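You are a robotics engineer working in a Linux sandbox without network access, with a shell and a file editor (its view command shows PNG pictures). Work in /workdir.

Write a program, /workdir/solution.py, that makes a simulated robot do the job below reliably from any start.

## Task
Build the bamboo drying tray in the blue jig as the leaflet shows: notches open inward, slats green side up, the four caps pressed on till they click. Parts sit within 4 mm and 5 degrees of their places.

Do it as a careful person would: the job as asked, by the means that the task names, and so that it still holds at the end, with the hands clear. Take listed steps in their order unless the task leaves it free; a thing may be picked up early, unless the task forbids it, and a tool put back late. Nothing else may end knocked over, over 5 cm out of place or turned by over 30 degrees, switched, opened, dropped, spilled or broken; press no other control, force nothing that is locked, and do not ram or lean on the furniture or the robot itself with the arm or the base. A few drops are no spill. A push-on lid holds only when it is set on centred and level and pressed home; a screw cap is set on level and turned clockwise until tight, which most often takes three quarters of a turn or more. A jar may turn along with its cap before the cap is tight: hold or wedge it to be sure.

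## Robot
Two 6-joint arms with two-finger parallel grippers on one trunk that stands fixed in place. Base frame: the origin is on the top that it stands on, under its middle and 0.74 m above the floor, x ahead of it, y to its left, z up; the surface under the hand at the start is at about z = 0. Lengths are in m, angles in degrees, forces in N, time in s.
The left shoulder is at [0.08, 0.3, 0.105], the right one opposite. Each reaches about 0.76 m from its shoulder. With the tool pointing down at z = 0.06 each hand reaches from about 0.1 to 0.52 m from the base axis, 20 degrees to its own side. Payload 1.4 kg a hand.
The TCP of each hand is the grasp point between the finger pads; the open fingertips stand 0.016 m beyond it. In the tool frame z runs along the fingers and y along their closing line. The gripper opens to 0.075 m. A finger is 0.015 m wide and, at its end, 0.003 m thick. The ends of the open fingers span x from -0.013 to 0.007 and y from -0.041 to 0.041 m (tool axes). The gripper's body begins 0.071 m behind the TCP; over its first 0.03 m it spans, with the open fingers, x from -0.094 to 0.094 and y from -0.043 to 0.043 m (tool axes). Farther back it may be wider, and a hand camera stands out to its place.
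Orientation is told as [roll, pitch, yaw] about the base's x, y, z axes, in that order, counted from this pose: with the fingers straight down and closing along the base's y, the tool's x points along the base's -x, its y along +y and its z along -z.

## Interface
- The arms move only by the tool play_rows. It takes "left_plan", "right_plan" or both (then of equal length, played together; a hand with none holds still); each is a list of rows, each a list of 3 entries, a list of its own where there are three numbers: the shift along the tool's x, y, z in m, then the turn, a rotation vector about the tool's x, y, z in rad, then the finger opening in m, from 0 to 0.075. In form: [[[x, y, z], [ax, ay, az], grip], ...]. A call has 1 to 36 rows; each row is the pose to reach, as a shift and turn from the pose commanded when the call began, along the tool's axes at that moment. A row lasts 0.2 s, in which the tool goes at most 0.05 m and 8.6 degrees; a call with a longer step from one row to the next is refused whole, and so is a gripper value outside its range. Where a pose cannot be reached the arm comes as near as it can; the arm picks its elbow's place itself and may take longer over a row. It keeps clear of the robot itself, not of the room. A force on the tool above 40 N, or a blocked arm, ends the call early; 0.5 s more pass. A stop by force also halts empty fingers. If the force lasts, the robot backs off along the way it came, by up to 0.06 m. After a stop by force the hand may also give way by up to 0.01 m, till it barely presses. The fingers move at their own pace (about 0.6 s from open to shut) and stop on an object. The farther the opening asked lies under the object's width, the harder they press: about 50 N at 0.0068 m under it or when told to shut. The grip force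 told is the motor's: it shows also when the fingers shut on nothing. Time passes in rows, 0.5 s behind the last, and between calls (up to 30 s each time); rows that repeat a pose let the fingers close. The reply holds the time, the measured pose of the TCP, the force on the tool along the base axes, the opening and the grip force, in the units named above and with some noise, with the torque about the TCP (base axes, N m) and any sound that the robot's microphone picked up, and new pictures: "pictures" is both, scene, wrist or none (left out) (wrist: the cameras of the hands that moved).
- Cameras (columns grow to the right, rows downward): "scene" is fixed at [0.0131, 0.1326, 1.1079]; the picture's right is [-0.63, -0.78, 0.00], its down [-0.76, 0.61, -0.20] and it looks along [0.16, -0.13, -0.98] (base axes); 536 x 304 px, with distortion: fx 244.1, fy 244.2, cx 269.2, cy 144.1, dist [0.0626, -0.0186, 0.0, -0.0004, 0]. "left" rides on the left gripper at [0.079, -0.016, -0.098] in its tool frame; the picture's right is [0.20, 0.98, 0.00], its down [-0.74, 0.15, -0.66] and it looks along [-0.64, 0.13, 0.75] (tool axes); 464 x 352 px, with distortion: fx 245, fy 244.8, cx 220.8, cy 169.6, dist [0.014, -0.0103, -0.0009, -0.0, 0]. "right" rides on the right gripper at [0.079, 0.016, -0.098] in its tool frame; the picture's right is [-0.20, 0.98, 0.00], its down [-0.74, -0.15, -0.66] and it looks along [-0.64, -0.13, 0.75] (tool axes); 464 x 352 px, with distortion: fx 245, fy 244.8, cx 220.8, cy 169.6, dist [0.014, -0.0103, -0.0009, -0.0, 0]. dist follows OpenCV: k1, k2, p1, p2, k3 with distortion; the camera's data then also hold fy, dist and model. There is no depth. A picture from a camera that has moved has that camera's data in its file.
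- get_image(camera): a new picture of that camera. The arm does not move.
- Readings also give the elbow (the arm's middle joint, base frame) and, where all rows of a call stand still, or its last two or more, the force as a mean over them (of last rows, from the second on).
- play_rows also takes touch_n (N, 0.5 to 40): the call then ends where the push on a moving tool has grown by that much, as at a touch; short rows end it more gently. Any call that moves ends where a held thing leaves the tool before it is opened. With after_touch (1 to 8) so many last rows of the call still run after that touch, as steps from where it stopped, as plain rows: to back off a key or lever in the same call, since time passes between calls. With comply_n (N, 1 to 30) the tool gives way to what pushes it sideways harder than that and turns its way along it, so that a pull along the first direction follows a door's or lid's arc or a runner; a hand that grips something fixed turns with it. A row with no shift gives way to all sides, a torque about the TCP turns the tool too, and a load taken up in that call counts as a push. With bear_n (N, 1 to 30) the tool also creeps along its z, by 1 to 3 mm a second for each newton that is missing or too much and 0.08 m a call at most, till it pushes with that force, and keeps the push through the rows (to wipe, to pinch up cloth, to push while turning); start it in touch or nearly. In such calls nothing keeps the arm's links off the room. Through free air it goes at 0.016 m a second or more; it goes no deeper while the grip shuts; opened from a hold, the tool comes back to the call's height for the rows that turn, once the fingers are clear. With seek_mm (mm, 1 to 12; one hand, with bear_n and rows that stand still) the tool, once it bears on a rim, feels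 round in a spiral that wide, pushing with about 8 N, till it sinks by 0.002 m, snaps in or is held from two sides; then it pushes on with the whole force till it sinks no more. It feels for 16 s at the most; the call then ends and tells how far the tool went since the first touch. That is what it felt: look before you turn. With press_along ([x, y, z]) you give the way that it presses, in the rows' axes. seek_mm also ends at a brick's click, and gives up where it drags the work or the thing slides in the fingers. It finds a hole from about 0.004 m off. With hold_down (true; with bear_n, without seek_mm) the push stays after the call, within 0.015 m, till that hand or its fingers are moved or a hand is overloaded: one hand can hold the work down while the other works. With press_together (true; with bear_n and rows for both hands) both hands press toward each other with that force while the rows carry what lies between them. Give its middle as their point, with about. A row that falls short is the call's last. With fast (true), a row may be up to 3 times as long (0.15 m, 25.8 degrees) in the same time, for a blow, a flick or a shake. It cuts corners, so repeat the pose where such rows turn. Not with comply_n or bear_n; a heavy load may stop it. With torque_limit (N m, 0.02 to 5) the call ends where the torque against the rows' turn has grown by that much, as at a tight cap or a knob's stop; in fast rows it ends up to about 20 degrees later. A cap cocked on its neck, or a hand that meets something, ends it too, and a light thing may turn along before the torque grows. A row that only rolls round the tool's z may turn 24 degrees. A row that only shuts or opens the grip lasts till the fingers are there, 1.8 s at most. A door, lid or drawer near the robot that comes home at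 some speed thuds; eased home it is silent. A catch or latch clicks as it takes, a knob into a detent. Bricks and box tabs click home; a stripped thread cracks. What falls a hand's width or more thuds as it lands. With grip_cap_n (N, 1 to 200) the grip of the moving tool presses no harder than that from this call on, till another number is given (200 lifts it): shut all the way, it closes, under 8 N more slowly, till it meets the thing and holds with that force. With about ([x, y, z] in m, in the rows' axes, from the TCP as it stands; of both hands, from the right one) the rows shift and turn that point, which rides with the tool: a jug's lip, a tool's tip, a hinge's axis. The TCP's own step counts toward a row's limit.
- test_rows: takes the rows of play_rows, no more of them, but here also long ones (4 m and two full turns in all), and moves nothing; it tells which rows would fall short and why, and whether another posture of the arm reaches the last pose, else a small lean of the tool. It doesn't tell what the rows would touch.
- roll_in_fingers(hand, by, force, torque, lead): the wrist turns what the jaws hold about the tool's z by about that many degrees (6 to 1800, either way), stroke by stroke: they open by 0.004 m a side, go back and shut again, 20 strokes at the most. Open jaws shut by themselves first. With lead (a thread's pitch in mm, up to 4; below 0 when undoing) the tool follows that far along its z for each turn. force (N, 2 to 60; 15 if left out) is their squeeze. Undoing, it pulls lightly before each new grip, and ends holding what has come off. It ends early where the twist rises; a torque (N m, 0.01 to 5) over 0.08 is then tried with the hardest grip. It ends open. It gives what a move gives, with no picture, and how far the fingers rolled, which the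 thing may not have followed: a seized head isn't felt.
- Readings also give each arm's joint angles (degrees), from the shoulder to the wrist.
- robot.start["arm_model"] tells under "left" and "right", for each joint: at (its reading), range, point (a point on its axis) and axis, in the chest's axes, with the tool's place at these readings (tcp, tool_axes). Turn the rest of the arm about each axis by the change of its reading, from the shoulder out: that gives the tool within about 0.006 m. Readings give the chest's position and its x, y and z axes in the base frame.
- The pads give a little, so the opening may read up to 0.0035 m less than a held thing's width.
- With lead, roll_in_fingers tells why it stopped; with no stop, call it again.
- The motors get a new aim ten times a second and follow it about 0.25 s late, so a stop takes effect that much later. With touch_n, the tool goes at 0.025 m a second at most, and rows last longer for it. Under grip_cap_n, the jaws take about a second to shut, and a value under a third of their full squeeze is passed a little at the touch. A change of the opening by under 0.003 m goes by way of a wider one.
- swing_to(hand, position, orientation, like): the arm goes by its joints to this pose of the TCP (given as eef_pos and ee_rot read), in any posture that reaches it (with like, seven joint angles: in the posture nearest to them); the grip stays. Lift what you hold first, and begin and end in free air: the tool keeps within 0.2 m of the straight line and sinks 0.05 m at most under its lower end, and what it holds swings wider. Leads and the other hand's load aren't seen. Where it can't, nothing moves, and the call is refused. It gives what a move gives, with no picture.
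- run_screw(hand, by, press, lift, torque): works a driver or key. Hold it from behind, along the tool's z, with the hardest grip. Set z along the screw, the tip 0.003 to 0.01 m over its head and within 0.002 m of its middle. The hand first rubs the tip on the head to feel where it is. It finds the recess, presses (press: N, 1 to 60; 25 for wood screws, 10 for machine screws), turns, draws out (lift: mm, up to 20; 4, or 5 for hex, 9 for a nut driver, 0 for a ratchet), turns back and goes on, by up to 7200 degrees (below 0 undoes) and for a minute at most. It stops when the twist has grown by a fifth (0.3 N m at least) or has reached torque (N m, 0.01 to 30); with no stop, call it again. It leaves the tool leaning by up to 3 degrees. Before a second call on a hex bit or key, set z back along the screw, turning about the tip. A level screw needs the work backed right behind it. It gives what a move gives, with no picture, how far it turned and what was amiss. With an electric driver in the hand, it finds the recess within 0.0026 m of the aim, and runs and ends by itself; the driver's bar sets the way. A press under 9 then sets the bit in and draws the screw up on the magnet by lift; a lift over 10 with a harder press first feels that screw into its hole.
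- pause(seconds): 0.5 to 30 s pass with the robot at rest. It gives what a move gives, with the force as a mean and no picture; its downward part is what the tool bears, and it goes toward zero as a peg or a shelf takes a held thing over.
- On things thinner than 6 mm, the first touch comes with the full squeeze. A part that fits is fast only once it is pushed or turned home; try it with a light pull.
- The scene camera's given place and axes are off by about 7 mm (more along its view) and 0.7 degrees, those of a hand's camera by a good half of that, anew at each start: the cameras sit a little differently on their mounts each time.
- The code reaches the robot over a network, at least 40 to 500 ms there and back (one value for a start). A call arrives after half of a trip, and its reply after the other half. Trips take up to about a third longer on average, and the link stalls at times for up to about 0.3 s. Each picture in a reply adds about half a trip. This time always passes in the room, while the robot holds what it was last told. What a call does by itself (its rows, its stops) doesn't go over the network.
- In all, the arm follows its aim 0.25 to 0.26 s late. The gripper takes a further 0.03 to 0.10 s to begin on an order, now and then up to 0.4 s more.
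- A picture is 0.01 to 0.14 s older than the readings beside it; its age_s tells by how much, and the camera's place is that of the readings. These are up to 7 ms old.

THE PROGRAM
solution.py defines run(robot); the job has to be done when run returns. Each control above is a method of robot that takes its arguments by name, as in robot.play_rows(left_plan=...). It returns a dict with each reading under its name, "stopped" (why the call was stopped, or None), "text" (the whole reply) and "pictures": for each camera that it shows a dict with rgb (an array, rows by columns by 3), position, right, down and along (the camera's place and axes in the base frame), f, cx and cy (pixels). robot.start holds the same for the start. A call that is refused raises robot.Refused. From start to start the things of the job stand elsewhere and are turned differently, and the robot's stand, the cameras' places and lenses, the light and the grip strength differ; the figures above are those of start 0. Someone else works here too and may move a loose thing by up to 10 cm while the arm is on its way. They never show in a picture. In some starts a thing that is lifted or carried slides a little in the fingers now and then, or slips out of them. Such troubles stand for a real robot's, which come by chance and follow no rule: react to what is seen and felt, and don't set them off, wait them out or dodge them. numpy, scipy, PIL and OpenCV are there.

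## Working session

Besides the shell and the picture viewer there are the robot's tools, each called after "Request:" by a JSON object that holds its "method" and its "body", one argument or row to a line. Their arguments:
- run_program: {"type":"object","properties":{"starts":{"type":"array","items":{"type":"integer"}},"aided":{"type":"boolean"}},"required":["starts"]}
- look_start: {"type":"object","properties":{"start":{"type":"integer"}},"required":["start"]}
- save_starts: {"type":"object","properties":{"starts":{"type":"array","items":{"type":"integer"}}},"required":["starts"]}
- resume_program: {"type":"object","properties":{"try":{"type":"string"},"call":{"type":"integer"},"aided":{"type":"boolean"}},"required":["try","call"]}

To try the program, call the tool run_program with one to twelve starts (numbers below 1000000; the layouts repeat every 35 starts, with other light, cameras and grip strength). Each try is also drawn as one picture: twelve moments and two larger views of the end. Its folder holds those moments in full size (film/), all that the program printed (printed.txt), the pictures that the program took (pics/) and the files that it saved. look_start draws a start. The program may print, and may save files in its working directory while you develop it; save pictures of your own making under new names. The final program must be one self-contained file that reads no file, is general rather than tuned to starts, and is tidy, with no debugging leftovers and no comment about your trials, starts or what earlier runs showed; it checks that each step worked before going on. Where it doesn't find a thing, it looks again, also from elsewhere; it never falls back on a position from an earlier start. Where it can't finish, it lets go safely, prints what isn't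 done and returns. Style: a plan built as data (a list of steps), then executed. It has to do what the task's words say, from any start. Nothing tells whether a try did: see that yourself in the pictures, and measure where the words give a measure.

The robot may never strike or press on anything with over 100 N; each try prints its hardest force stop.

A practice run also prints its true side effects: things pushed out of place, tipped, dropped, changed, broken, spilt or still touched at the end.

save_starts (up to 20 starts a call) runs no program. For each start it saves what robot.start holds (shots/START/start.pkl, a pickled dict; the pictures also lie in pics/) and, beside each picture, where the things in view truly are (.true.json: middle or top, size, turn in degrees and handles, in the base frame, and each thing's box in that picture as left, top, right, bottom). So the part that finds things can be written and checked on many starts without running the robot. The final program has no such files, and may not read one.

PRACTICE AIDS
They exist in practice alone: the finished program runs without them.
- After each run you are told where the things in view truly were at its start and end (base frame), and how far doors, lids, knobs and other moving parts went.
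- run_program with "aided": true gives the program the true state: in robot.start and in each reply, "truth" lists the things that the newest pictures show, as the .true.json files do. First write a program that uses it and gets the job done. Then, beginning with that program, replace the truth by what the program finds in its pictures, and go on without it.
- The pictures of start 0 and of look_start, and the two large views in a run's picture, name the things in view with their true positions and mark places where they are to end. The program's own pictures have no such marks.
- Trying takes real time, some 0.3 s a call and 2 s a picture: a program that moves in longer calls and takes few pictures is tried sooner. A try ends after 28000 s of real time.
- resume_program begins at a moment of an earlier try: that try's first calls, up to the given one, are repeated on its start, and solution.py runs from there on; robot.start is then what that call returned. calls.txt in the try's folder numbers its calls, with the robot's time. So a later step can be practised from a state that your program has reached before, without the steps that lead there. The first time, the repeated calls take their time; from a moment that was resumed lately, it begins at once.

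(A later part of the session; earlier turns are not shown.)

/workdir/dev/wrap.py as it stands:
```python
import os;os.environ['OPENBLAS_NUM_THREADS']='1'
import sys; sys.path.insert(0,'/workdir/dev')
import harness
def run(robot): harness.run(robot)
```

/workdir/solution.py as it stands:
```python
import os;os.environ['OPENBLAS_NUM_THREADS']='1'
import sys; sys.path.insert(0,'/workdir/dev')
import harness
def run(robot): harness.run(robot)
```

```bash
cd /workdir; ls; wc -l src/*.py; cat dev/make.py; ls runs 2>/dev/null | tail -5; df -h . | tail -1
```

```text
dev
pics
runs
shots
solution.py
src
start0
tmp
   142 src/a_geometry.py
   151 src/b_shapes.py
   214 src/c_picture.py
   238 src/d_belief.py
   136 src/e_chart.py
   334 src/f_room.py
   167 src/g_hand.py
   324 src/h_eyes.py
   472 src/i_job.py
  2178 total
import glob,sys,re
s=''.join(open(f).read() for f in sorted(glob.glob('/workdir/src/*.py'))).rstrip()+'\n'
open('/workdir/dev/core.py','w').write(s)
t=s.replace('def log(*words, quiet=False):\n    quiet or print(*words)\n\n\n','')
t=''.join(l for l in t.splitlines(True) if not l.lstrip().startswith('log('))
assert not re.search(r'(?<![.\w])log\(',t)
compile(t,'final','exec');open('/workdir/tmp/final.py','w').write(t)
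open('/workdir/solution.py','w').write(t if sys.argv[1:]==['final'] else open('/workdir/dev/wrap.py').read())
019_start52
019_start57
019_start59
019_start66
019_start69
/dev/vda        252G   12G   71G  14% /
```

```bash
cd /workdir; cat src/a_geometry.py; cat src/g_hand.py
```

```text
"""Builds the bamboo drying tray in the blue jig.

Everything is reckoned in the jig's frame: origin on the table under its middle, x along the battens,
y along the rails.  One Kalman filter holds the poses of the parts and the errors of both arms and their
cameras; each picture corrects it by fitting the edges of the known shapes.  The job is a list of steps
(make_plan), each of which is carried out, looked at, and done again if it did not work.
"""
from contextlib import contextmanager, suppress
from dataclasses import dataclass
from functools import cache, cached_property
from itertools import dropwhile, islice, product

import cv2
import numpy as np
from scipy.linalg import block_diag
from scipy.spatial import ConvexHull, cKDTree
from scipy.spatial.transform import Rotation

MM, DEG = 0.001, np.pi / 180
UP = np.array([0.0, 0.0, 1.0])
TOOL_DOWN = np.diag([-1.0, 1.0, -1.0])


# ---------------------------------------------------------------- poses

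def turn(vector):
    return cv2.Rodrigues(np.asarray(vector, float))[0]


def pose(position=(0, 0, 0), axes=np.eye(3)):
    T = np.eye(4)
    T[:3, :3], T[:3, 3] = axes, position
    return T


def flat(x, y, yaw, z=0.0):
    return pose((x, y, z), turn((0, 0, yaw)))


HALF_TURN = flat(0, 0, np.pi)


def inverse(T):
    return pose(-T[:3, :3].T @ T[:3, 3], T[:3, :3].T)


def apply(T, points):
    return np.asarray(points) @ np.swapaxes(T[..., :3, :3], -1, -2) + T[..., None, :3, 3]


def nudged(T, step):
    """The pose shifted by step[:3] and turned about its own origin by step[3:]."""
    return pose(T[:3, 3] + step[:3], turn(step[3:]) @ T[:3, :3])


def step_to(A, B):
    return np.r_[B[:3, 3] - A[:3, 3], Rotation.from_matrix(B[:3, :3] @ A[:3, :3].T).as_rotvec()]


def raised(T, height):
    return pose((0, 0, height)) @ T


def about(point, vector):
    """A turn about this point."""
    return pose(point, turn(vector)) @ pose(-np.asarray(point))


def yaw_of(T):
    return np.arctan2(T[1, 0], T[0, 0])


def levelled(T, z):
    return flat(T[0, 3], T[1, 3], yaw_of(T), z)


def twists(origin, axes=np.eye(3)):
    """Columns: the twists, about the world's origin, of shifts along and turns about these axes."""
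    return np.block([[axes, np.cross(origin, axes.T).T], [np.zeros((3, 3)), axes]])


def spread(*deviations):
    return np.diag(np.hstack(deviations) ** 2)


# ---------------------------------------------------------------- the arm's kinematics (base frame)

SHOULDER = {"left": np.array([0.06, 0.3, 0.105]), "right": np.array([0.06, -0.3, 0.105])}
OFFSET, UPPER_ARM, FOREARM, WRIST, BEND = 0.02, 0.2641, 0.2522, 0.0739, 13.75 * DEG
TCP_FROM_WRIST = np.array([0.0439, 0.0, 0.1663])
TRUNK = np.array([[0, 0, 0], [0, 0, 0.08], [-0.15, 0, 0.7]])
LIMITS = np.array([[-148, 148], [-88, 118], [2, 175], [-88, 88], [-88, 88], [-118, 118]]) * DEG


def forward(side, q):
    """The tool's pose at these joint angles, with a point on and the direction of each joint's axis."""
    out, across = np.array([np.cos(q[0]), np.sin(q[0]), 0]), np.array([-np.sin(q[0]), np.cos(q[0]), 0])
    upper, fore, link, x0 = (out * np.sin(a) + UP * np.cos(a) for a in
                             (q[1], q[1] + q[2] - BEND, q[1:4].sum(), q[1:4].sum() + np.pi / 2))
    points = np.cumsum([SHOULDER[side], OFFSET * out, UPPER_ARM * upper, FOREARM * fore, WRIST * link, 0 * UP], 0)
    z = link * np.cos(q[4]) + across * np.sin(q[4])
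    y0 = across * np.cos(q[4]) - link * np.sin(q[4])
    axes = np.array([x0 * np.cos(q[5]) + y0 * np.sin(q[5]), y0 * np.cos(q[5]) - x0 * np.sin(q[5]), z]).T
    return pose(points[5] + axes @ TCP_FROM_WRIST, axes), points, np.array([UP, across, across, across, -x0, z])


def joints_for(side, T):
    """Joint angles for tool poses, and how far the elbow stays bent (below zero: out of reach)."""
    x, z = T[..., :3, 0], T[..., :3, 2]
    wrist = T[..., :3, 3] - T[..., :3, :3] @ TCP_FROM_WRIST - SHOULDER[side]
    swing = np.arctan2(wrist[..., 1], wrist[..., 0])
    c, s = np.cos(swing), np.sin(swing)
    pitch = np.arctan2(c * z[..., 0] + s * z[..., 1], z[..., 2]) % (2 * np.pi)
    r = np.hypot(wrist[..., 0], wrist[..., 1]) - OFFSET - WRIST * np.sin(pitch)
    h = wrist[..., 2] - WRIST * np.cos(pitch)
    k = (r * r + h * h - UPPER_ARM ** 2 - FOREARM ** 2) / (2 * UPPER_ARM * FOREARM)
    elbow = np.arccos(np.clip(k, -1, 1))
    lift = np.arctan2(r, h) - np.arctan2(FOREARM * np.sin(elbow), UPPER_ARM + FOREARM * np.cos(elbow))
    x0 = np.stack([c * np.cos(pitch), s * np.cos(pitch), -np.sin(pitch)], -1)
    lean = np.arcsin(np.clip(c * z[..., 1] - s * z[..., 0], -1, 1))
    roll = np.arctan2((np.cross(x0, x) * z).sum(-1), (x0 * x).sum(-1))
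    q = np.stack([swing, lift, elbow + BEND, pitch - lift - elbow - BEND, lean, roll], -1)
    return q, np.where(k < 1, elbow, 1 - k)


def body_gap(side, q, T):
    """The room to spare between arm and trunk, hand and upper arm, and hand and the other arm when parked."""
    foot, out = SHOULDER[side], np.stack([np.cos(q[..., 0]), np.sin(q[..., 0]), 0 * q[..., 0]], -1)
    reach = OFFSET + UPPER_ARM * np.sin(q[..., 1]) + FOREARM * np.sin(q[..., 1] + q[..., 2] - BEND)
    reach = reach + WRIST * np.maximum(np.sin(q[..., 1:4].sum(-1)), 0)
    nearest = foot + np.minimum(np.maximum(-out @ foot, 0), reach)[..., None] * out
    gaps = [np.linalg.norm(nearest[..., :2], axis=-1) - 0.11]
    upper = out * np.sin(q[..., 1:2]) + UP * np.cos(q[..., 1:2])
    camera, palm = np.moveaxis(apply(T, [[0.079, 0, -0.098], [-0.02, 0, -0.09]]), -2, 0)
    for point, least, berth in ((camera, 0.082, 0.095), (palm, 0.105, 0.145)):
        gaps.append(np.hypot(np.maximum(point[..., 0] - 0.27, 0), point[..., 1] + foot[1]) - berth)
        point = np.maximum(point - foot - OFFSET * out, [-9, -9, 0])
        along = np.maximum((point * upper).sum(-1, keepdims=True), 0)
        gaps.append(np.linalg.norm(point - along * upper, axis=-1) - least)
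    return np.minimum.reduce(gaps)


# ---------------------------------------------------------------- moving an arm

TRAVEL_HEIGHT = 0.088
PARKED = np.array([0, -25, 105, 75, 0, 0]) * DEG
# Shaking the joints by about their friction's dead band lets them come to rest on their aim.
SHAKE = np.array([0.5, 0.8, -0.5, 0.8, 0.8, 0.8]) * DEG


class Trouble(Exception):
    """A step went wrong in a way that another attempt may mend."""


class Hand:
    def __init__(self, robot, belief, side, foreign):
        self.robot, self.belief, self.side, self.arm, self.foreign = robot, belief, side, belief.arms[side], foreign
        self.aim = self.sent = self.arm.q
        self.bias, self.grip, self.reply, self.parked, self.clicked = np.zeros(6), OPEN, robot.start, False, False

    @property
    def tool(self):
        return self.arm.tool()[0]

    @property
    def load(self):
        return next((part for part in self.belief.parts if part.holder is self.arm), None)

    @property
    def foot(self):
        return apply(self.arm.base_pose(), [SHOULDER[self.side]])[0] * [1, 1, 0]

    def play(self, path, picture=False, **options):
        """Sends joint aims, one a row, with rows put in between where a step is long.  Tells what cut it short."""
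        aims = [self.sent]
        for q in np.array(path) + self.bias:
            step = step_to(forward(self.side, aims[-1])[0], forward(self.side, q)[0])
            angle = max(np.linalg.norm(step[3:]), np.abs(q - aims[-1]).max())
            aims += list(np.linspace(aims[-1], q, int(max(np.linalg.norm(step[:3]) / 0.035, angle / (7 * DEG))) + 2)[1:])
        self.parked, self.aim = False, path[-1]
        for first in range(1, len(aims), 36):
            origin, chunk = inverse(forward(self.side, self.sent)[0]), aims[first:first + 36]
            steps = [step_to(np.eye(4), origin @ forward(self.side, q)[0]) for q in chunk]
            rows = [[step[:3].tolist(), step[3:].tolist(), float(self.grip)] for step in steps]
            extra = {"pictures": "wrist"} if picture and first + 36 >= len(aims) else {}
            self.hear(self.robot.play_rows(**{self.side + "_plan": rows}, **extra, **options))
            self.sent, stop = chunk[-1], self.reply["stopped"] or "out of reach" in self.reply["text"] and "out of reach"
            if stop or options:
                log("   STOP", stop, self.reply["text"].split("time_s")[0], self.reply["text"].split("chest axes")[-1])
                self.stay()
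            if stop:
                return stop
        return None

    def hear(self, reply):
        self.reply = reply
        self.clicked |= any(sound in str(reply.get("heard")) for sound in ("snap", "click"))
        for arm in self.belief.arms.values():
            arm.read(reply)

    def stay(self):
        """Makes the pose where the arm stands the commanded one, as after a stop that is not known."""
        self.aim = self.sent = self.arm.q
        reading = [self.reply[f"{self.side}_{name}"] for name in ("eef_pos", "ee_rot", "joint angles")]
        with suppress(self.robot.Refused):
            self.hear(self.robot.swing_to(hand=self.side, position=reading[0], orientation=reading[1], like=reading[2]))

    def go(self, path, picture=False):
        stop = self.play(path, picture)
        if stop:
            raise Trouble(f"the {self.side} arm was stopped: {stop}")

    def set_grip(self, opening, picture=False):
        self.grip = float(np.clip(opening, 0, OPEN))
        self.go([self.aim] * 4, picture)

    def outline(self):
        """Points on the fingers, the hand and its load."""
        points = [jaw_points(self.grip)[::5], BODY_CORNERS]
        if self.load:
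            points.append(apply(self.load.own_pose(), self.load.form.underside()))
        return np.vstack(points)

    def scrape(self, poses):
        """How far the load, with the tool in these poses, reaches into the room round the trunk and the shoulders."""
        if not self.load:
            return np.zeros(len(poses))
        points = apply(inverse(self.arm.base_pose()) @ poses @ self.load.own_pose(), self.load.form.underside())
        gaps = np.linalg.norm(points[..., None, :2] - [foot[:2] for _, foot in FEET], axis=-1)
        return np.maximum(0.1 - gaps.min((1, 2)), 0)

    def within_reach(self, T, wary=False):
        """Joint angles for this pose, shifted toward the shoulder or else away as far as the arm or things about ask."""
        inward, shifts = (self.foot - T[:3, 3]) * [1, 1, 0], np.r_[0:30, -1:-31:-1] * 0.005
        tries = np.tile(T, (len(shifts), 1, 1))
        tries[:, :3, 3] += shifts[:, None] * inward / np.linalg.norm(inward)
        room = np.minimum(self.arm.joints(tries)[1], DEG)
        if wary:
            scrape = self.scrape(tries)
            room -= risk(self.foreign, tries, self.outline()) + np.maximum(scrape, scrape[0] * (shifts > 0))
        q = self.arm.joints(tries[np.argmax(room >= room.max() - 0.1 * DEG)])[0]
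        return np.clip(q, LIMITS[:, 0] + DEG / 2, LIMITS[:, 1] - DEG / 2)

    def line(self, A, B, pace=0.012):
        step = step_to(A, B)
        count = int(max(np.linalg.norm(step[:3]), 0.15 * np.linalg.norm(step[3:])) / pace) + 1
        return [self.within_reach(nudged(A, step * (i + 1) / count)) for i in range(count)]

    def aloft(self, T):
        """The pose raised till the fingers and their load pass over all parts."""
        return raised(T, max(0, TRAVEL_HEIGHT - apply(T, self.outline())[:, 2].min()))

    def arc(self, A, B):
        """A path round the arm's foot along which a level load stays level."""
        foot = self.foot

        def polar(T):
            x, y, z = T[:3, 3] - foot
            ahead = -T[:3, 0] @ [1, 1j, 0]
            heading = np.arctan2(y, x) + np.angle(ahead / (x + 1j * y))
            return np.array([np.arctan2(y, x), np.hypot(x, y), z, heading]), turn(-heading * UP) @ T[:3, :3]

        (a, axes_a), (b, axes_b) = polar(A), polar(B)
        tilt = step_to(pose(axes=axes_a), pose(axes=axes_b))[3:]
        count = int(np.abs(np.r_[(b - a) * [12, 35, 35, 9], tilt * 9]).max()) + 1
        path = []
        for share in np.arange(1, count + 1) / count:
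            swing, radius, z, heading = a + share * (b - a)
            position = foot + [radius * np.cos(swing), radius * np.sin(swing), z]
            T = pose(position, turn(heading * UP) @ turn(share * tilt) @ axes_a)
            path.append(self.within_reach(self.aloft(T), wary=True))
        return path

    def travel(self, T, picture=False):
        """Up, across and down to this pose; it ends at rest."""
        here = self.arm.tool_at(self.aim)
        up = self.line(here, self.aloft(here))
        across = self.arc(self.arm.tool_at(up[-1]), self.arm.tool_at(self.within_reach(self.aloft(T))))
        over = self.line(self.arm.tool_at(across[-1]), self.aloft(T))
        down = self.line(self.arm.tool_at(over[-1]), T)
        self.go(up + up[-1:] + across + over + down + down[-1:] * 2, picture)

    def glide(self, T, picture=False, pace=0.008):
        path = self.line(self.arm.tool_at(self.aim), T, pace)
        self.go(path + path[-1:] * 2, picture)

    def settle(self, *poses, picture=False, pace=0.006, shake=1.0):
        """Goes through poses nearby with shaking joints, so that it keeps to the line and comes to rest on the last."""
        path = []
        for A, B in zip([self.arm.tool_at(self.aim), *poses], poses):
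            path += path[-1:] * 3 + self.line(A, B, pace)
        widths = np.r_[np.full(len(path), 0.55), np.linspace(shake, 0, int(14 * shake) + 1)]
        path += path[-1:] * (len(widths) - len(path))
        self.go([q + SHAKE * width * (-1) ** (len(path) - i) for i, (q, width) in enumerate(zip(path, widths))], picture)
        log("   settle", np.round((self.arm.q - self.aim) / DEG, 2), np.round(step_to(poses[-1], self.tool)[:3] / MM, 1))
        if shake == 1:
            self.bias = np.clip(self.bias + 0.5 * np.clip(self.aim - self.arm.q, -DEG, DEG), -DEG, DEG)

    def withdraw(self):
        """Opens the jaws and draws them straight back."""
        self.set_grip(max(self.grip, self.arm.opening + 0.02))
        self.glide(self.tool @ pose((0, 0, -0.07)))

    def park(self):
        if not self.parked:
            self.travel(self.arm.tool_at(PARKED))
            self.parked = True
```

```bash
cd /workdir; cat src/i_job.py
```

```text
# ---------------------------------------------------------------- the job

@dataclass(frozen=True)
class Step:
    action: str
    kind: str
    x: float = 0.0
    y: float = 0.0

    def __str__(self):
        place = f" at x = {self.x:+.3f}, y = {self.y:+.3f} of the jig" if self.action == "fit" else "s"
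        return f"{self.action} the {self.kind}{place}"


def make_plan():
    """The leaflet's steps in their order; each layer is checked before the next goes on."""
    sides = (1, -1)
    return [Step("find", "part"),
            *(Step("fit", "batten", 0, s * PIN_Y) for s in sides), Step("check", "batten"),
            *(Step("fit", "rail", s * PIN_X, 0) for s in sides), Step("check", "rail"),
            *(Step("fit", "slat", 0, k * PITCH) for k in range(-4, 5)), Step("check", "slat"),
            *(Step("fit", "strip", s * PIN_X, 0) for s in sides), Step("check", "strip"),
            *(Step("fit", "cap", s * PIN_X, -t * PIN_Y) for t in sides for s in sides)]


TRIES = 26
# For each kind: the height of its underside in place, and how far above that it meets what guides it.
LEVEL = {"batten": 0.012, "rail": 0.026, "slat": 0.0362, "strip": 0.046, "cap": 0.0552}
ENTRY = {"batten": 0.0062, "rail": 0.041, "slat": 0.0081, "strip": 0.021, "cap": 0.0118}
# The stages of a part's way in, each a list of poses in mm: the shift toward its far end, and the heights of its far
# and near ends.  It is lined up at the first.  A slat's far end goes in first and is pushed against the rail's wall.
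WAY_IN = {"batten": [[(0, 9, 9)], [(0, -2.5, -2.5)]],
          "rail": [[(0, 44, 47)], [(0, 36, 39), (0, 32, 32)], [(0, 16, 16)], [(0, -2.5, -2.5)]],
          "slat": [[(-3, 11, 20)], [(-3, 3, 12), (3, 3, 12), (3, -1, -1), (0, -2, -2), (0, -0.3, -0.3)]],
          "strip": [[(0, 24, 27)], [(0, 16, 19), (0, 12, 12)], [(0, -2.5, -2.5)]],
          "cap": [[(0, 15, 15)], [(0, 3, 3)], [(0, -2.5, -2.5), (0, 3, 3)]]}
# How far (mm) the near end, which the camera may not see, is swung aside at each attempt to find its pin.
SWINGS = dict.fromkeys(("rail", "strip"), (0, 0, 2, -2, 3.5, -3.5))
IN_HAND = spread(np.array([1.0, 0.3, 0.7]) * MM, np.array([0.4, 0.7, 0.4]) * DEG)
CREEP = spread(np.array([0.3, 0.05, 0.2]) * MM, np.array([0.05, 0.2, 0.05]) * DEG)
SLIDE = spread(np.array([5, 0.3, 3]) * MM, np.array([0.4, 4, 0.4]) * DEG)


def sloped(T, form, shift, ahead, behind):
    """The pose shifted along its x, with its two ends raised by these heights."""
    return T @ pose((shift, 0, (ahead + behind) / 2), turn((0, (behind - ahead) / form.length, 0)))


def clamped(T, form):
    """A part's pose in the tool's frame once the jaws have squared and centred it."""
    across = T[1, :3] * [form.round, 1, 0]
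    across = T[:3, :3] @ across / np.linalg.norm(across)
    T = about(PAD, np.cross(across, [0, 1, 0]) / np.sinc(np.arccos(min(across[1], 1)) / np.pi)) @ T
    return pose((0, -T[1, 3], 0)) @ T


class Job:
    def __init__(self, robot):
        self.robot, self.eyes = robot, Eyes(robot)
        self.belief, self.hands = self.eyes.belief, self.eyes.hands
        self.plan, self.step, self.in_work, self.begun, self.jig_shots = [], None, None, [], []

    # ---- places

    def placed(self, kind):
        return [part for part in self.belief.parts if part.kind == kind and part.slot]

    def goals(self, step=None):
        """The poses that will do for a step's part, from where the parts under it truly lie."""
        step = step or self.step
        if step.kind == "batten":
            a, b = np.array([[-PIN_X, step.y], [PIN_X, step.y]])
        elif step.kind == "slat":
            a, b = (apply(rail.pose, [[np.sign(rail.slot.x) * step.y, 0, 0]])[0, :2] for rail in self.placed("rail"))
        else:
            pins = np.vstack([apply(batten.pose, [[-PIN_X, 0, 0], [PIN_X, 0, 0]])[:, :2] for batten in self.placed("batten")])
            ys = (step.y, step.y) if step.kind == "cap" else (-np.sign(step.x) * PIN_Y, np.sign(step.x) * PIN_Y)
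            a, b = (pins[np.linalg.norm(pins - [step.x, y], axis=1).argmin()] for y in ys)
        return flat(*(a + b) / 2, np.arctan2(*(b - a)[::-1]), LEVEL[step.kind]) @ UPRIGHT[step.kind].likes

    def nearest_goal(self, T, step=None):
        goals = self.goals(step)
        return goals[np.argmax(goals[:, :2, 0] @ T[:2, 0])]

    def seated(self, form, T, step=None):
        """Whether a part in this pose is in the step's place."""
        miss = np.abs(apply(T, form.ends) - apply(self.nearest_goal(T, step), form.ends))
        return not form.tipped and (miss < np.array([3.5 if form.kind == "batten" else 2.5, 2.5, 3]) * MM).all()

    def planner(self, part):
        return Planner(self.belief, self.eyes.foreign, self.eyes.bare, part)

    def loose_strip(self):
        """The strip under the step's cap, if no cap holds it yet: pressed at one end, it would seesaw."""
        if self.step.kind == "cap" and all(cap.slot.x != self.step.x for cap in self.placed("cap")):
            return next(strip for strip in self.placed("strip") if strip.slot.x == self.step.x)
        return None

    def choose(self, loose):
        """The cheapest move that brings one of these parts to the step's place, or nearer to it."""
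        goals, side = self.goals(), "right" if self.loose_strip() else None
        loose = [part for part in loose if self.step not in part.misfits] or loose
        first = [part for part in loose if part is self.in_work or part.pose[2, 3] > 5 * MM]
        planners = sorted(map(self.planner, first or loose), key=lambda planner: (planner.starts[0] + planner.barred(side) / 200).min())[:2]
        if planners[0].starts[0].min() > DRAG_COST and planners[0].drag().cost < DRAG_COST:
            return planners[0].drag()
        return min((planner.move_to(goals, side) for planner in planners), key=lambda move: move.cost)

    def lost(self, part, reason, step=None):
        """Gives up what was known of a part's place and notes where to look for it.  Returns the trouble to raise."""
        form, upright, goal = part.form, UPRIGHT[part.kind], self.goals(step)[0]
        self.eyes.hints.append((form, Room(self.belief, without=part).resting(form, part.pose)))
        if np.linalg.norm((part.pose - goal)[:2, 3]) < 0.03:
            heights = np.linspace(0, ENTRY[part.kind], 2 + int(ENTRY[part.kind] / 0.02))
            self.eyes.hints += [(upright, sloped(goal, upright, 0, a, b)) for a, b in product(heights, heights)
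                                if a == b or not upright.round]
        part.forget()
        return Trouble(f"the {part.kind} {reason}")

    # ---- handling

    def other(self, hand):
        return next(each for each in self.hands.values() if each is not hand)

    def approach(self, move):
        """Brings the hand close over the part, and makes sure on the way that the part is still there."""
        hand, part, planned = self.eyes.use(move.side), move.part, move.part.pose
        part.failed.append(planned @ move.tool)
        for close in (False, True):
            hand.grip = move.opening if close else max(move.opening, 0.05)
            if close:
                hand.settle(raised(part.pose @ move.tool, part.form.height + 2 * MM), picture=True)
            else:
                hand.travel(raised(planned @ move.tool, 0.04), picture=True)
            if not self.eyes.spot(hand, part, MM if close else 1.5 * MM):
                self.eyes.ghosts.append((part.form, planned))
                raise self.lost(part, "is not where it was")
            if close:
                self.eyes.tell_ends(hand, part)
            if np.abs(part.miss(planned)).max() > 5 * MM:
                part.failed.pop()
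                raise Trouble(f"the {part.kind} lies otherwise than it did")
        cover(self.eyes.bare, apply(part.pose, part.form.corners(0.014)), 1)
        return hand

    def drag(self, hand, move):
        part = move.part
        for T, pace in ((part.pose, 0.004), (move.target, 0.002)):
            hand.glide(raised(T @ move.tool, -0.012), pace=pace)
            log("  drag", np.round(step_to(T @ move.tool, hand.tool) * np.repeat([1 / MM, 1 / DEG], 3), 1))
        hand.glide(raised(hand.tool, 0.03))
        part.failed.clear()
        self.eyes.hints.append((part.form, move.target))
        self.lost(part, "has been dragged")

    def grasp(self, hand, form):
        """Shuts the jaws; tells whether they have something of this form's width."""
        hand.set_grip(0)
        log("  width", hand.arm.opening)
        return form.width - 3.7 * MM < hand.arm.opening < form.width + 2 * MM

    def take(self, hand, move):
        part = self.in_work = move.part
        tool, hand.clicked = part.pose @ move.tool, False
        hand.settle(tool, pace=0.002, shake=0.55)
        log("  at grasp", np.round(step_to(tool, hand.tool) * np.repeat([1 / MM, 1 / DEG], 3), 1))
        if hand.tool[2, 3] - tool[2, 3] > 2 * MM:
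            hand.settle(raised(tool, tool[2, 3] - hand.tool[2, 3]), shake=0.55)
            log("  at grasp again", np.round(step_to(tool, hand.tool) * np.repeat([1 / MM, 1 / DEG], 3), 1))
        if hand.tool[2, 3] - tool[2, 3] > 4.5 * MM or not self.grasp(hand, part.form):
            self.release(hand)
            raise self.lost(part, "did not come between the fingers")
        part.put(clamped(inverse(hand.tool) @ part.pose, part.form), IN_HAND, hand.arm)
        part.firm, part.as_taken = True, self.eyes.picture(hand) if part.kind == "cap" else None
        hand.glide(raised(hand.tool, 0.025), picture=True, pace=0.004)
        self.watch(hand, insist=True)
        part.failed.pop()

    def feel(self, hand):
        if hand.arm.opening < hand.load.form.width - 5 * MM:
            raise self.lost(hand.load, "has slipped out of the fingers")

    def watch(self, hand, insist=False):
        """Measures how the part sits in the hand.  Once it has slid it must be taken anew before it is fitted."""
        self.feel(hand)
        part, before = hand.load, hand.load.own_pose()
        slid = [(pose((0, 0, 3 * MM)) @ pivot(angle) @ before, SLIDE, 0.1) for angle in (0, -8, 8, -16, 16, -25, 25)]
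        if not part.as_taken:
            part.firm &= self.eyes.look(hand, part, [(before, CREEP, 0)] + slid)
        elif self.eyes.has_shifted(hand, part):
            self.eyes.look(hand, part, slid[:3])
            part.firm, part.as_taken = False, self.eyes.picture(hand)
        else:
            self.eyes.look(hand, part, [(before, CREEP, 0)], enough=0)
        change = part.own_pose() @ inverse(before)
        log("   in hand", np.round(step_to(pose(PAD), change @ pose(PAD)) * np.repeat([1 / MM, 1 / DEG], 3), 1))
        part.firm &= np.linalg.norm(apply(change, [PAD]) - PAD) < 3 * MM and change[2, 2] > np.cos(6 * DEG)
        if insist and not part.firm:
            raise Trouble(f"the {part.kind} does not sit in the fingers as it was taken")

    def lower(self, hand, *poses):
        """Shakes the load down through these poses."""
        hand.settle(*(T @ inverse(hand.load.own_pose()) for T in poses), picture=True, pace=0.0015, shake=0.55)
        self.watch(hand)

    def release(self, hand):
        part = hand.load
        if part:
            part.put(part.pose, part.form.lying(MM))
        hand.set_grip(max(hand.grip, hand.arm.opening + 8 * MM))
        hand.settle(raised(hand.tool, 0.025), picture=bool(part), pace=0.004, shake=0)
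        for other in self.belief.parts[1:]:
            other.loosen(other.form.lying((0.5 if other.slot else 0.2) * MM))

    def lay_down(self, hand, T, lean=0):
        """Lets the load go in this pose, unless something holds it up."""
        part = hand.load
        leaning = inverse(part.own_pose()) @ pivot(lean) @ part.own_pose()
        hand.travel(raised(T, 0.015) @ leaning @ inverse(part.own_pose()), picture=True)
        self.watch(hand)
        self.lower(hand, raised(T, -2.5 * MM) @ leaning)
        log("  laid", np.round(part.miss(T) / MM, 1).tolist())
        if part.miss(T)[:, 2].max() > (7 + 4 * part.held_up) * MM:
            part.held_up += 1
            cover(self.eyes.bare, apply(T, part.form.corners(0.01)), 0)
            raise Trouble(f"something is in the way of the {part.kind}")
        part.held_up = 0
        self.release(hand)
        part.put(Room(self.belief, without=part).resting(part.form, part.pose), part.form.lying(MM))
        if T[2, 2] < 0.9 or not self.eyes.spot(hand, part, MM):
            raise self.lost(part, "has to be looked for where it was laid down")

    def put_aside(self, hand):
        self.eyes.use(hand.side).set_grip(0)
        self.feel(hand)
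        self.lay_down(hand, *self.planner(hand.load).aside(self.goals()))

    def hand_over(self, giver):
        """Passes a tipped part to the other hand, which then holds it upright."""
        part, upright = giver.load, UPRIGHT[giver.load.kind]
        taker = spare = self.other(giver)
        cost, meeting, tool = self.planner(part).meeting(giver.arm, part.own_pose())
        log("  meeting", cost, meeting.round(2).tolist(), tool.round(2).tolist())
        if cost >= NEVER:
            raise Trouble(f"the hands cannot meet at the {part.kind}")
        giver.travel(meeting, picture=True)
        self.watch(giver, insist=True)
        taker.grip = upright.width + 0.03
        taker.travel(part.pose @ part.form.upright @ tool @ pose((0, 0, -0.07)), picture=True)
        try:
            for back in (0.04, 0.02, 0):
                self.eyes.look(taker, part, [(part.own_pose(), IN_HAND, 0)])
                taker.settle(part.pose @ part.form.upright @ tool @ pose((0, 0, -back)), picture=back > 0)
            if not self.grasp(taker, upright):
                raise Trouble(f"the other hand did not get the {part.kind}")
            part.put(clamped(inverse(taker.tool) @ part.pose @ part.form.upright, upright), 6 * IN_HAND, taker.arm, upright)
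            spare = giver
        finally:
            spare.withdraw()

    def line_up(self, hand, aim):
        """Brings the load to the pose that aim gives, as that is measured on the way."""
        part = hand.load
        for turn_ in range(5):
            hand.settle(aim() @ inverse(part.own_pose()), picture=turn_ == 0)
            if turn_ == 0:
                self.watch(hand, insist=True)
            log("  miss", np.round(part.miss(aim()) / MM, 1).tolist())
            if np.abs(part.miss(aim())[:, :2]).max() < ((1.2 if part.kind == "slat" else 0.6) + 0.15 * turn_) * MM:
                break

    def insert(self, hand, near):
        """Lines the load up with its place and lets it down, again and again if need be.  True once it is in."""
        part, (hover, *stages) = hand.load, WAY_IN[hand.load.kind]
        far_is_ahead = part.own_pose()[0, 0] < 0

        def at(row):
            shift, far, close = np.array(row) * [1 + attempt / 3, 1, 1] * MM
            goal = self.nearest_goal(near) @ about(part.form.ends[int(far_is_ahead)], swing * MM / part.form.length * UP)
            return sloped(goal, part.form, *((shift, far, close) if far_is_ahead else (-shift, close, far)))

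        def passes(stage):
            self.lower(hand, *map(at, stage))
            log("  down", stage[-1][1], np.round(part.miss(self.nearest_goal(near)) / MM, 1).tolist())
            return hand.clicked or part.miss(at(stage[-1]))[:, 2].max() < 5.8 * MM

        attempt = swing = 0
        hand.travel(raised(at(hover[0]), 0.012) @ inverse(part.own_pose()), picture=True)
        self.watch(hand, insist=True)
        self.steady_strip(hand)
        for attempt, swing in enumerate(SWINGS.get(part.kind, [0] * 4)):
            self.line_up(hand, lambda: at(hover[0]))
            if all(map(passes, stages)):
                return True
        return False

    def steady_strip(self, hand):
        """While this hand is over its pin, sets the other's fingertips on the strip if that is still loose."""
        strip = self.loose_strip()
        move = strip and self.planner(strip).steady(self.other(hand).side, hand.tool)
        log("  steady", move and (round(move.cost, 1), (strip.pose @ move.tool)[:3, 3].round(3), round(np.degrees(np.arccos(-move.tool[2, 2])))))
        if move and move.cost < NEVER:
            helper = self.hands[move.side]
            helper.grip = 0.0
            helper.travel(raised(strip.pose @ move.tool, 0.025), picture=True)
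            self.eyes.look(helper, strip, [(strip.pose, strip.form.lying(0), 0)])
            helper.settle(raised(strip.pose @ move.tool, -3 * MM), pace=0.003, shake=0.55)

    def press(self, hand):
        """Presses a cap that is on its pin harder, unless its strip may seesaw.  If it does not click, lifts it off."""
        part, goal = hand.load, self.nearest_goal(hand.load.pose)
        safe = part.misfits or not (self.loose_strip() and self.other(hand).parked)
        log("  gentle", hand.clicked, "safe", bool(safe))
        for force in (8, 14):
            if safe and not hand.clicked:
                hand.play([hand.aim] * 14, bear_n=force, press_along=(-hand.tool[2, :3]).tolist())
                log("  bear", force, np.round(part.miss(goal)[0] / MM, 1), "lean", np.round(part.pose[:2, 2] / DEG, 1), np.round(hand.tool[:3, 3] / MM, 1), hand.clicked)
                if not hand.clicked:
                    self.lower(hand, raised(goal, 3 * MM))
        if not hand.clicked:
            self.lower(hand, raised(goal, 16 * MM))
        return hand.clicked

    def next_pin(self, hand):
        """Turns to a free pin that the held cap has not been tried on, the same batten's first.  Gives the pose there."""
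        part, taken = hand.load, [cap.slot for cap in self.placed("cap")]
        part.misfits += [self.step] * bool(part.firm)
        self.eyes.use(hand.side)
        free = [step for step in self.plan if step.kind == "cap" and step not in part.misfits + taken]
        for step in sorted(free, key=lambda step: step.y != self.step.y) * bool(part.firm):
            goals = self.goals(step)
            costs = self.planner(part).held_costs(goals)
            log("  next pin", step, costs.min())
            if costs.min() < 2 * RELAY_COST:
                self.step = step
                return goals[costs.argmin()]
        raise Trouble("the cap did not click")

    def leave_cap(self, hand):
        """Lets go of a cap that has clicked."""
        part = hand.load
        part.slot = self.step
        self.release(hand)
        part.put(self.goals()[0], part.form.lying(MM))
        self.eyes.use(hand.side)

    def leave_part(self, hand):
        """Lets go of a part in its place.  At that height it must then fit the pictures from above and from its side."""
        part = hand.load

        def fits():
            T = self.nearest_goal(part.pose)
            T = levelled(part.pose, T[2, 3]) if np.abs(part.miss(T)[:, :2]).max() < 2.5 * MM else T
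            part.put(T, part.form.lying(1.5 * MM))
            seen = self.eyes.look(hand, part, [(T, part.form.lying(0), 0)], enough=0.55)
            log("  result", seen, np.round(part.miss(self.nearest_goal(T)) / MM, 1).tolist())
            return seen and self.seated(part.form, part.pose)

        self.release(hand)
        if not (fits() and any(self.eyes.shoot(*view) and fits() for view in self.eyes.side_views(hand, part))):
            raise self.lost(part, "is not seen in its place")

    def make(self, move):
        hand, part = self.approach(move), move.part
        if move.way == "drag":
            return self.drag(hand, move)
        self.take(hand, move)
        if move.way == "hand over":
            return self.hand_over(hand)
        if move.way != "fit":
            return self.lay_down(hand, move.target)
        target = move.target
        while self.insert(hand, target):
            if part.kind != "cap":
                return self.leave_part(hand)
            if self.press(hand):
                return self.leave_cap(hand)
            target = self.next_pin(hand)
        self.put_aside(hand)
        raise self.lost(part, "does not go in")

    # ---- the steps: each tells whether it is done, and else gets nearer to that

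    def find(self, step):
        eyes = self.eyes
        eyes.calibrate()
        self.begun.append(step)
        if not self.jig_shots:
            self.jig_shots = eyes.find_jig(eyes.scene_chart if self.begun.count(step) % 2 else eyes.hand_chart)
        chart = eyes.survey(shots=self.jig_shots, untouched=True)
        eyes.foreign[:] = np.where(chart.sharp > 0.2, np.minimum(chart.foreign(), grown(eyes.foreign, 0.03)), eyes.foreign)
        if any(self.belief.missing(kind) for kind in COUNT):
            eyes.survey(untouched=True)
        return True

    def fit(self, step):
        self.step = step
        self.begun.append(step)
        loose = [part for part in self.belief.parts if part.kind == step.kind and not part.slot]
        for part in loose:
            if step.kind != "cap" and self.seated(part.form, part.pose):
                part.put(levelled(part.pose, LEVEL[step.kind]), part.form.lying(0.7 * MM))
                part.slot = step
        if any(part.slot == step for part in self.belief.parts):
            return True
        if not loose:
            self.eyes.survey()
            return False
        move = self.choose(loose)
        log(f"{step}: {move.way} {move.side} cost {move.cost:.1f} form {FORMS[step.kind].index(move.part.form)} tilt {np.degrees(np.arccos(-move.tool[2, 2])):.0f} at {move.tool[0, 3]:.3f} opening {move.opening:.3f} from {move.part.pose[:3, 3].round(3)}")
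        if move.cost >= NEVER:
            raise self.lost(move.part, "cannot be taken where it is seen")
        self.make(move)
        return False

    def check(self, step):
        if step not in self.begun:
            parts = self.placed(step.kind)
            shots = self.eyes.tour(np.vstack([apply(part.pose, part.form.ends) for part in parts]), 3, 0.7)
            for part in parts:
                rating, T = self.eyes.trial(part, part.form, part.pose, shots)
                log("  check", round(rating, 2), np.round((apply(T, part.form.ends) - apply(self.nearest_goal(T, part.slot), part.form.ends)) / MM, 1).tolist())
                if rating < SEEN or not self.seated(part.form, T, part.slot):
                    self.lost(part, "is no longer in its place", part.slot)
            self.begun.append(step)
            return False
        return all(self.fit(slot) for slot in dict.fromkeys(self.begun) if (slot.action, slot.kind) == ("fit", step.kind))

    def free_hands(self):
        for hand in self.hands.values():
            if hand.load and hand.load.kind == "cap" and hand.clicked:
                self.leave_cap(hand)
            elif hand.load:
                self.put_aside(hand)
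            elif hand.grip == 0 and hand.arm.opening > 4 * MM:
                self.release(hand)

    def carry_out(self, step):
        """Works at a step till it is seen to be done, clearing up after each mishap."""
        for _ in range(TRIES):
            try:
                self.free_hands()
                self.eyes.search()
                if getattr(self, step.action)(step):
                    return True
            except (Trouble, self.robot.Refused) as trouble:
                print(f"While trying to {step}: {trouble}")
        return False

    def leave(self):
        """Lays down whatever is held and takes the hands clear."""
        for _ in range(6):
            with suppress(Trouble, self.robot.Refused):
                self.free_hands()
                for hand in self.hands.values():
                    hand.park()
                return

    def run(self, plan):
        self.plan = plan
        undone = list(dropwhile(self.carry_out, plan))
        self.leave()
        for step in undone:
            print("Not done:", step)


def log(*words, quiet=False):
    quiet or print(*words)


def run(robot):
    Job(robot).run(make_plan())
```

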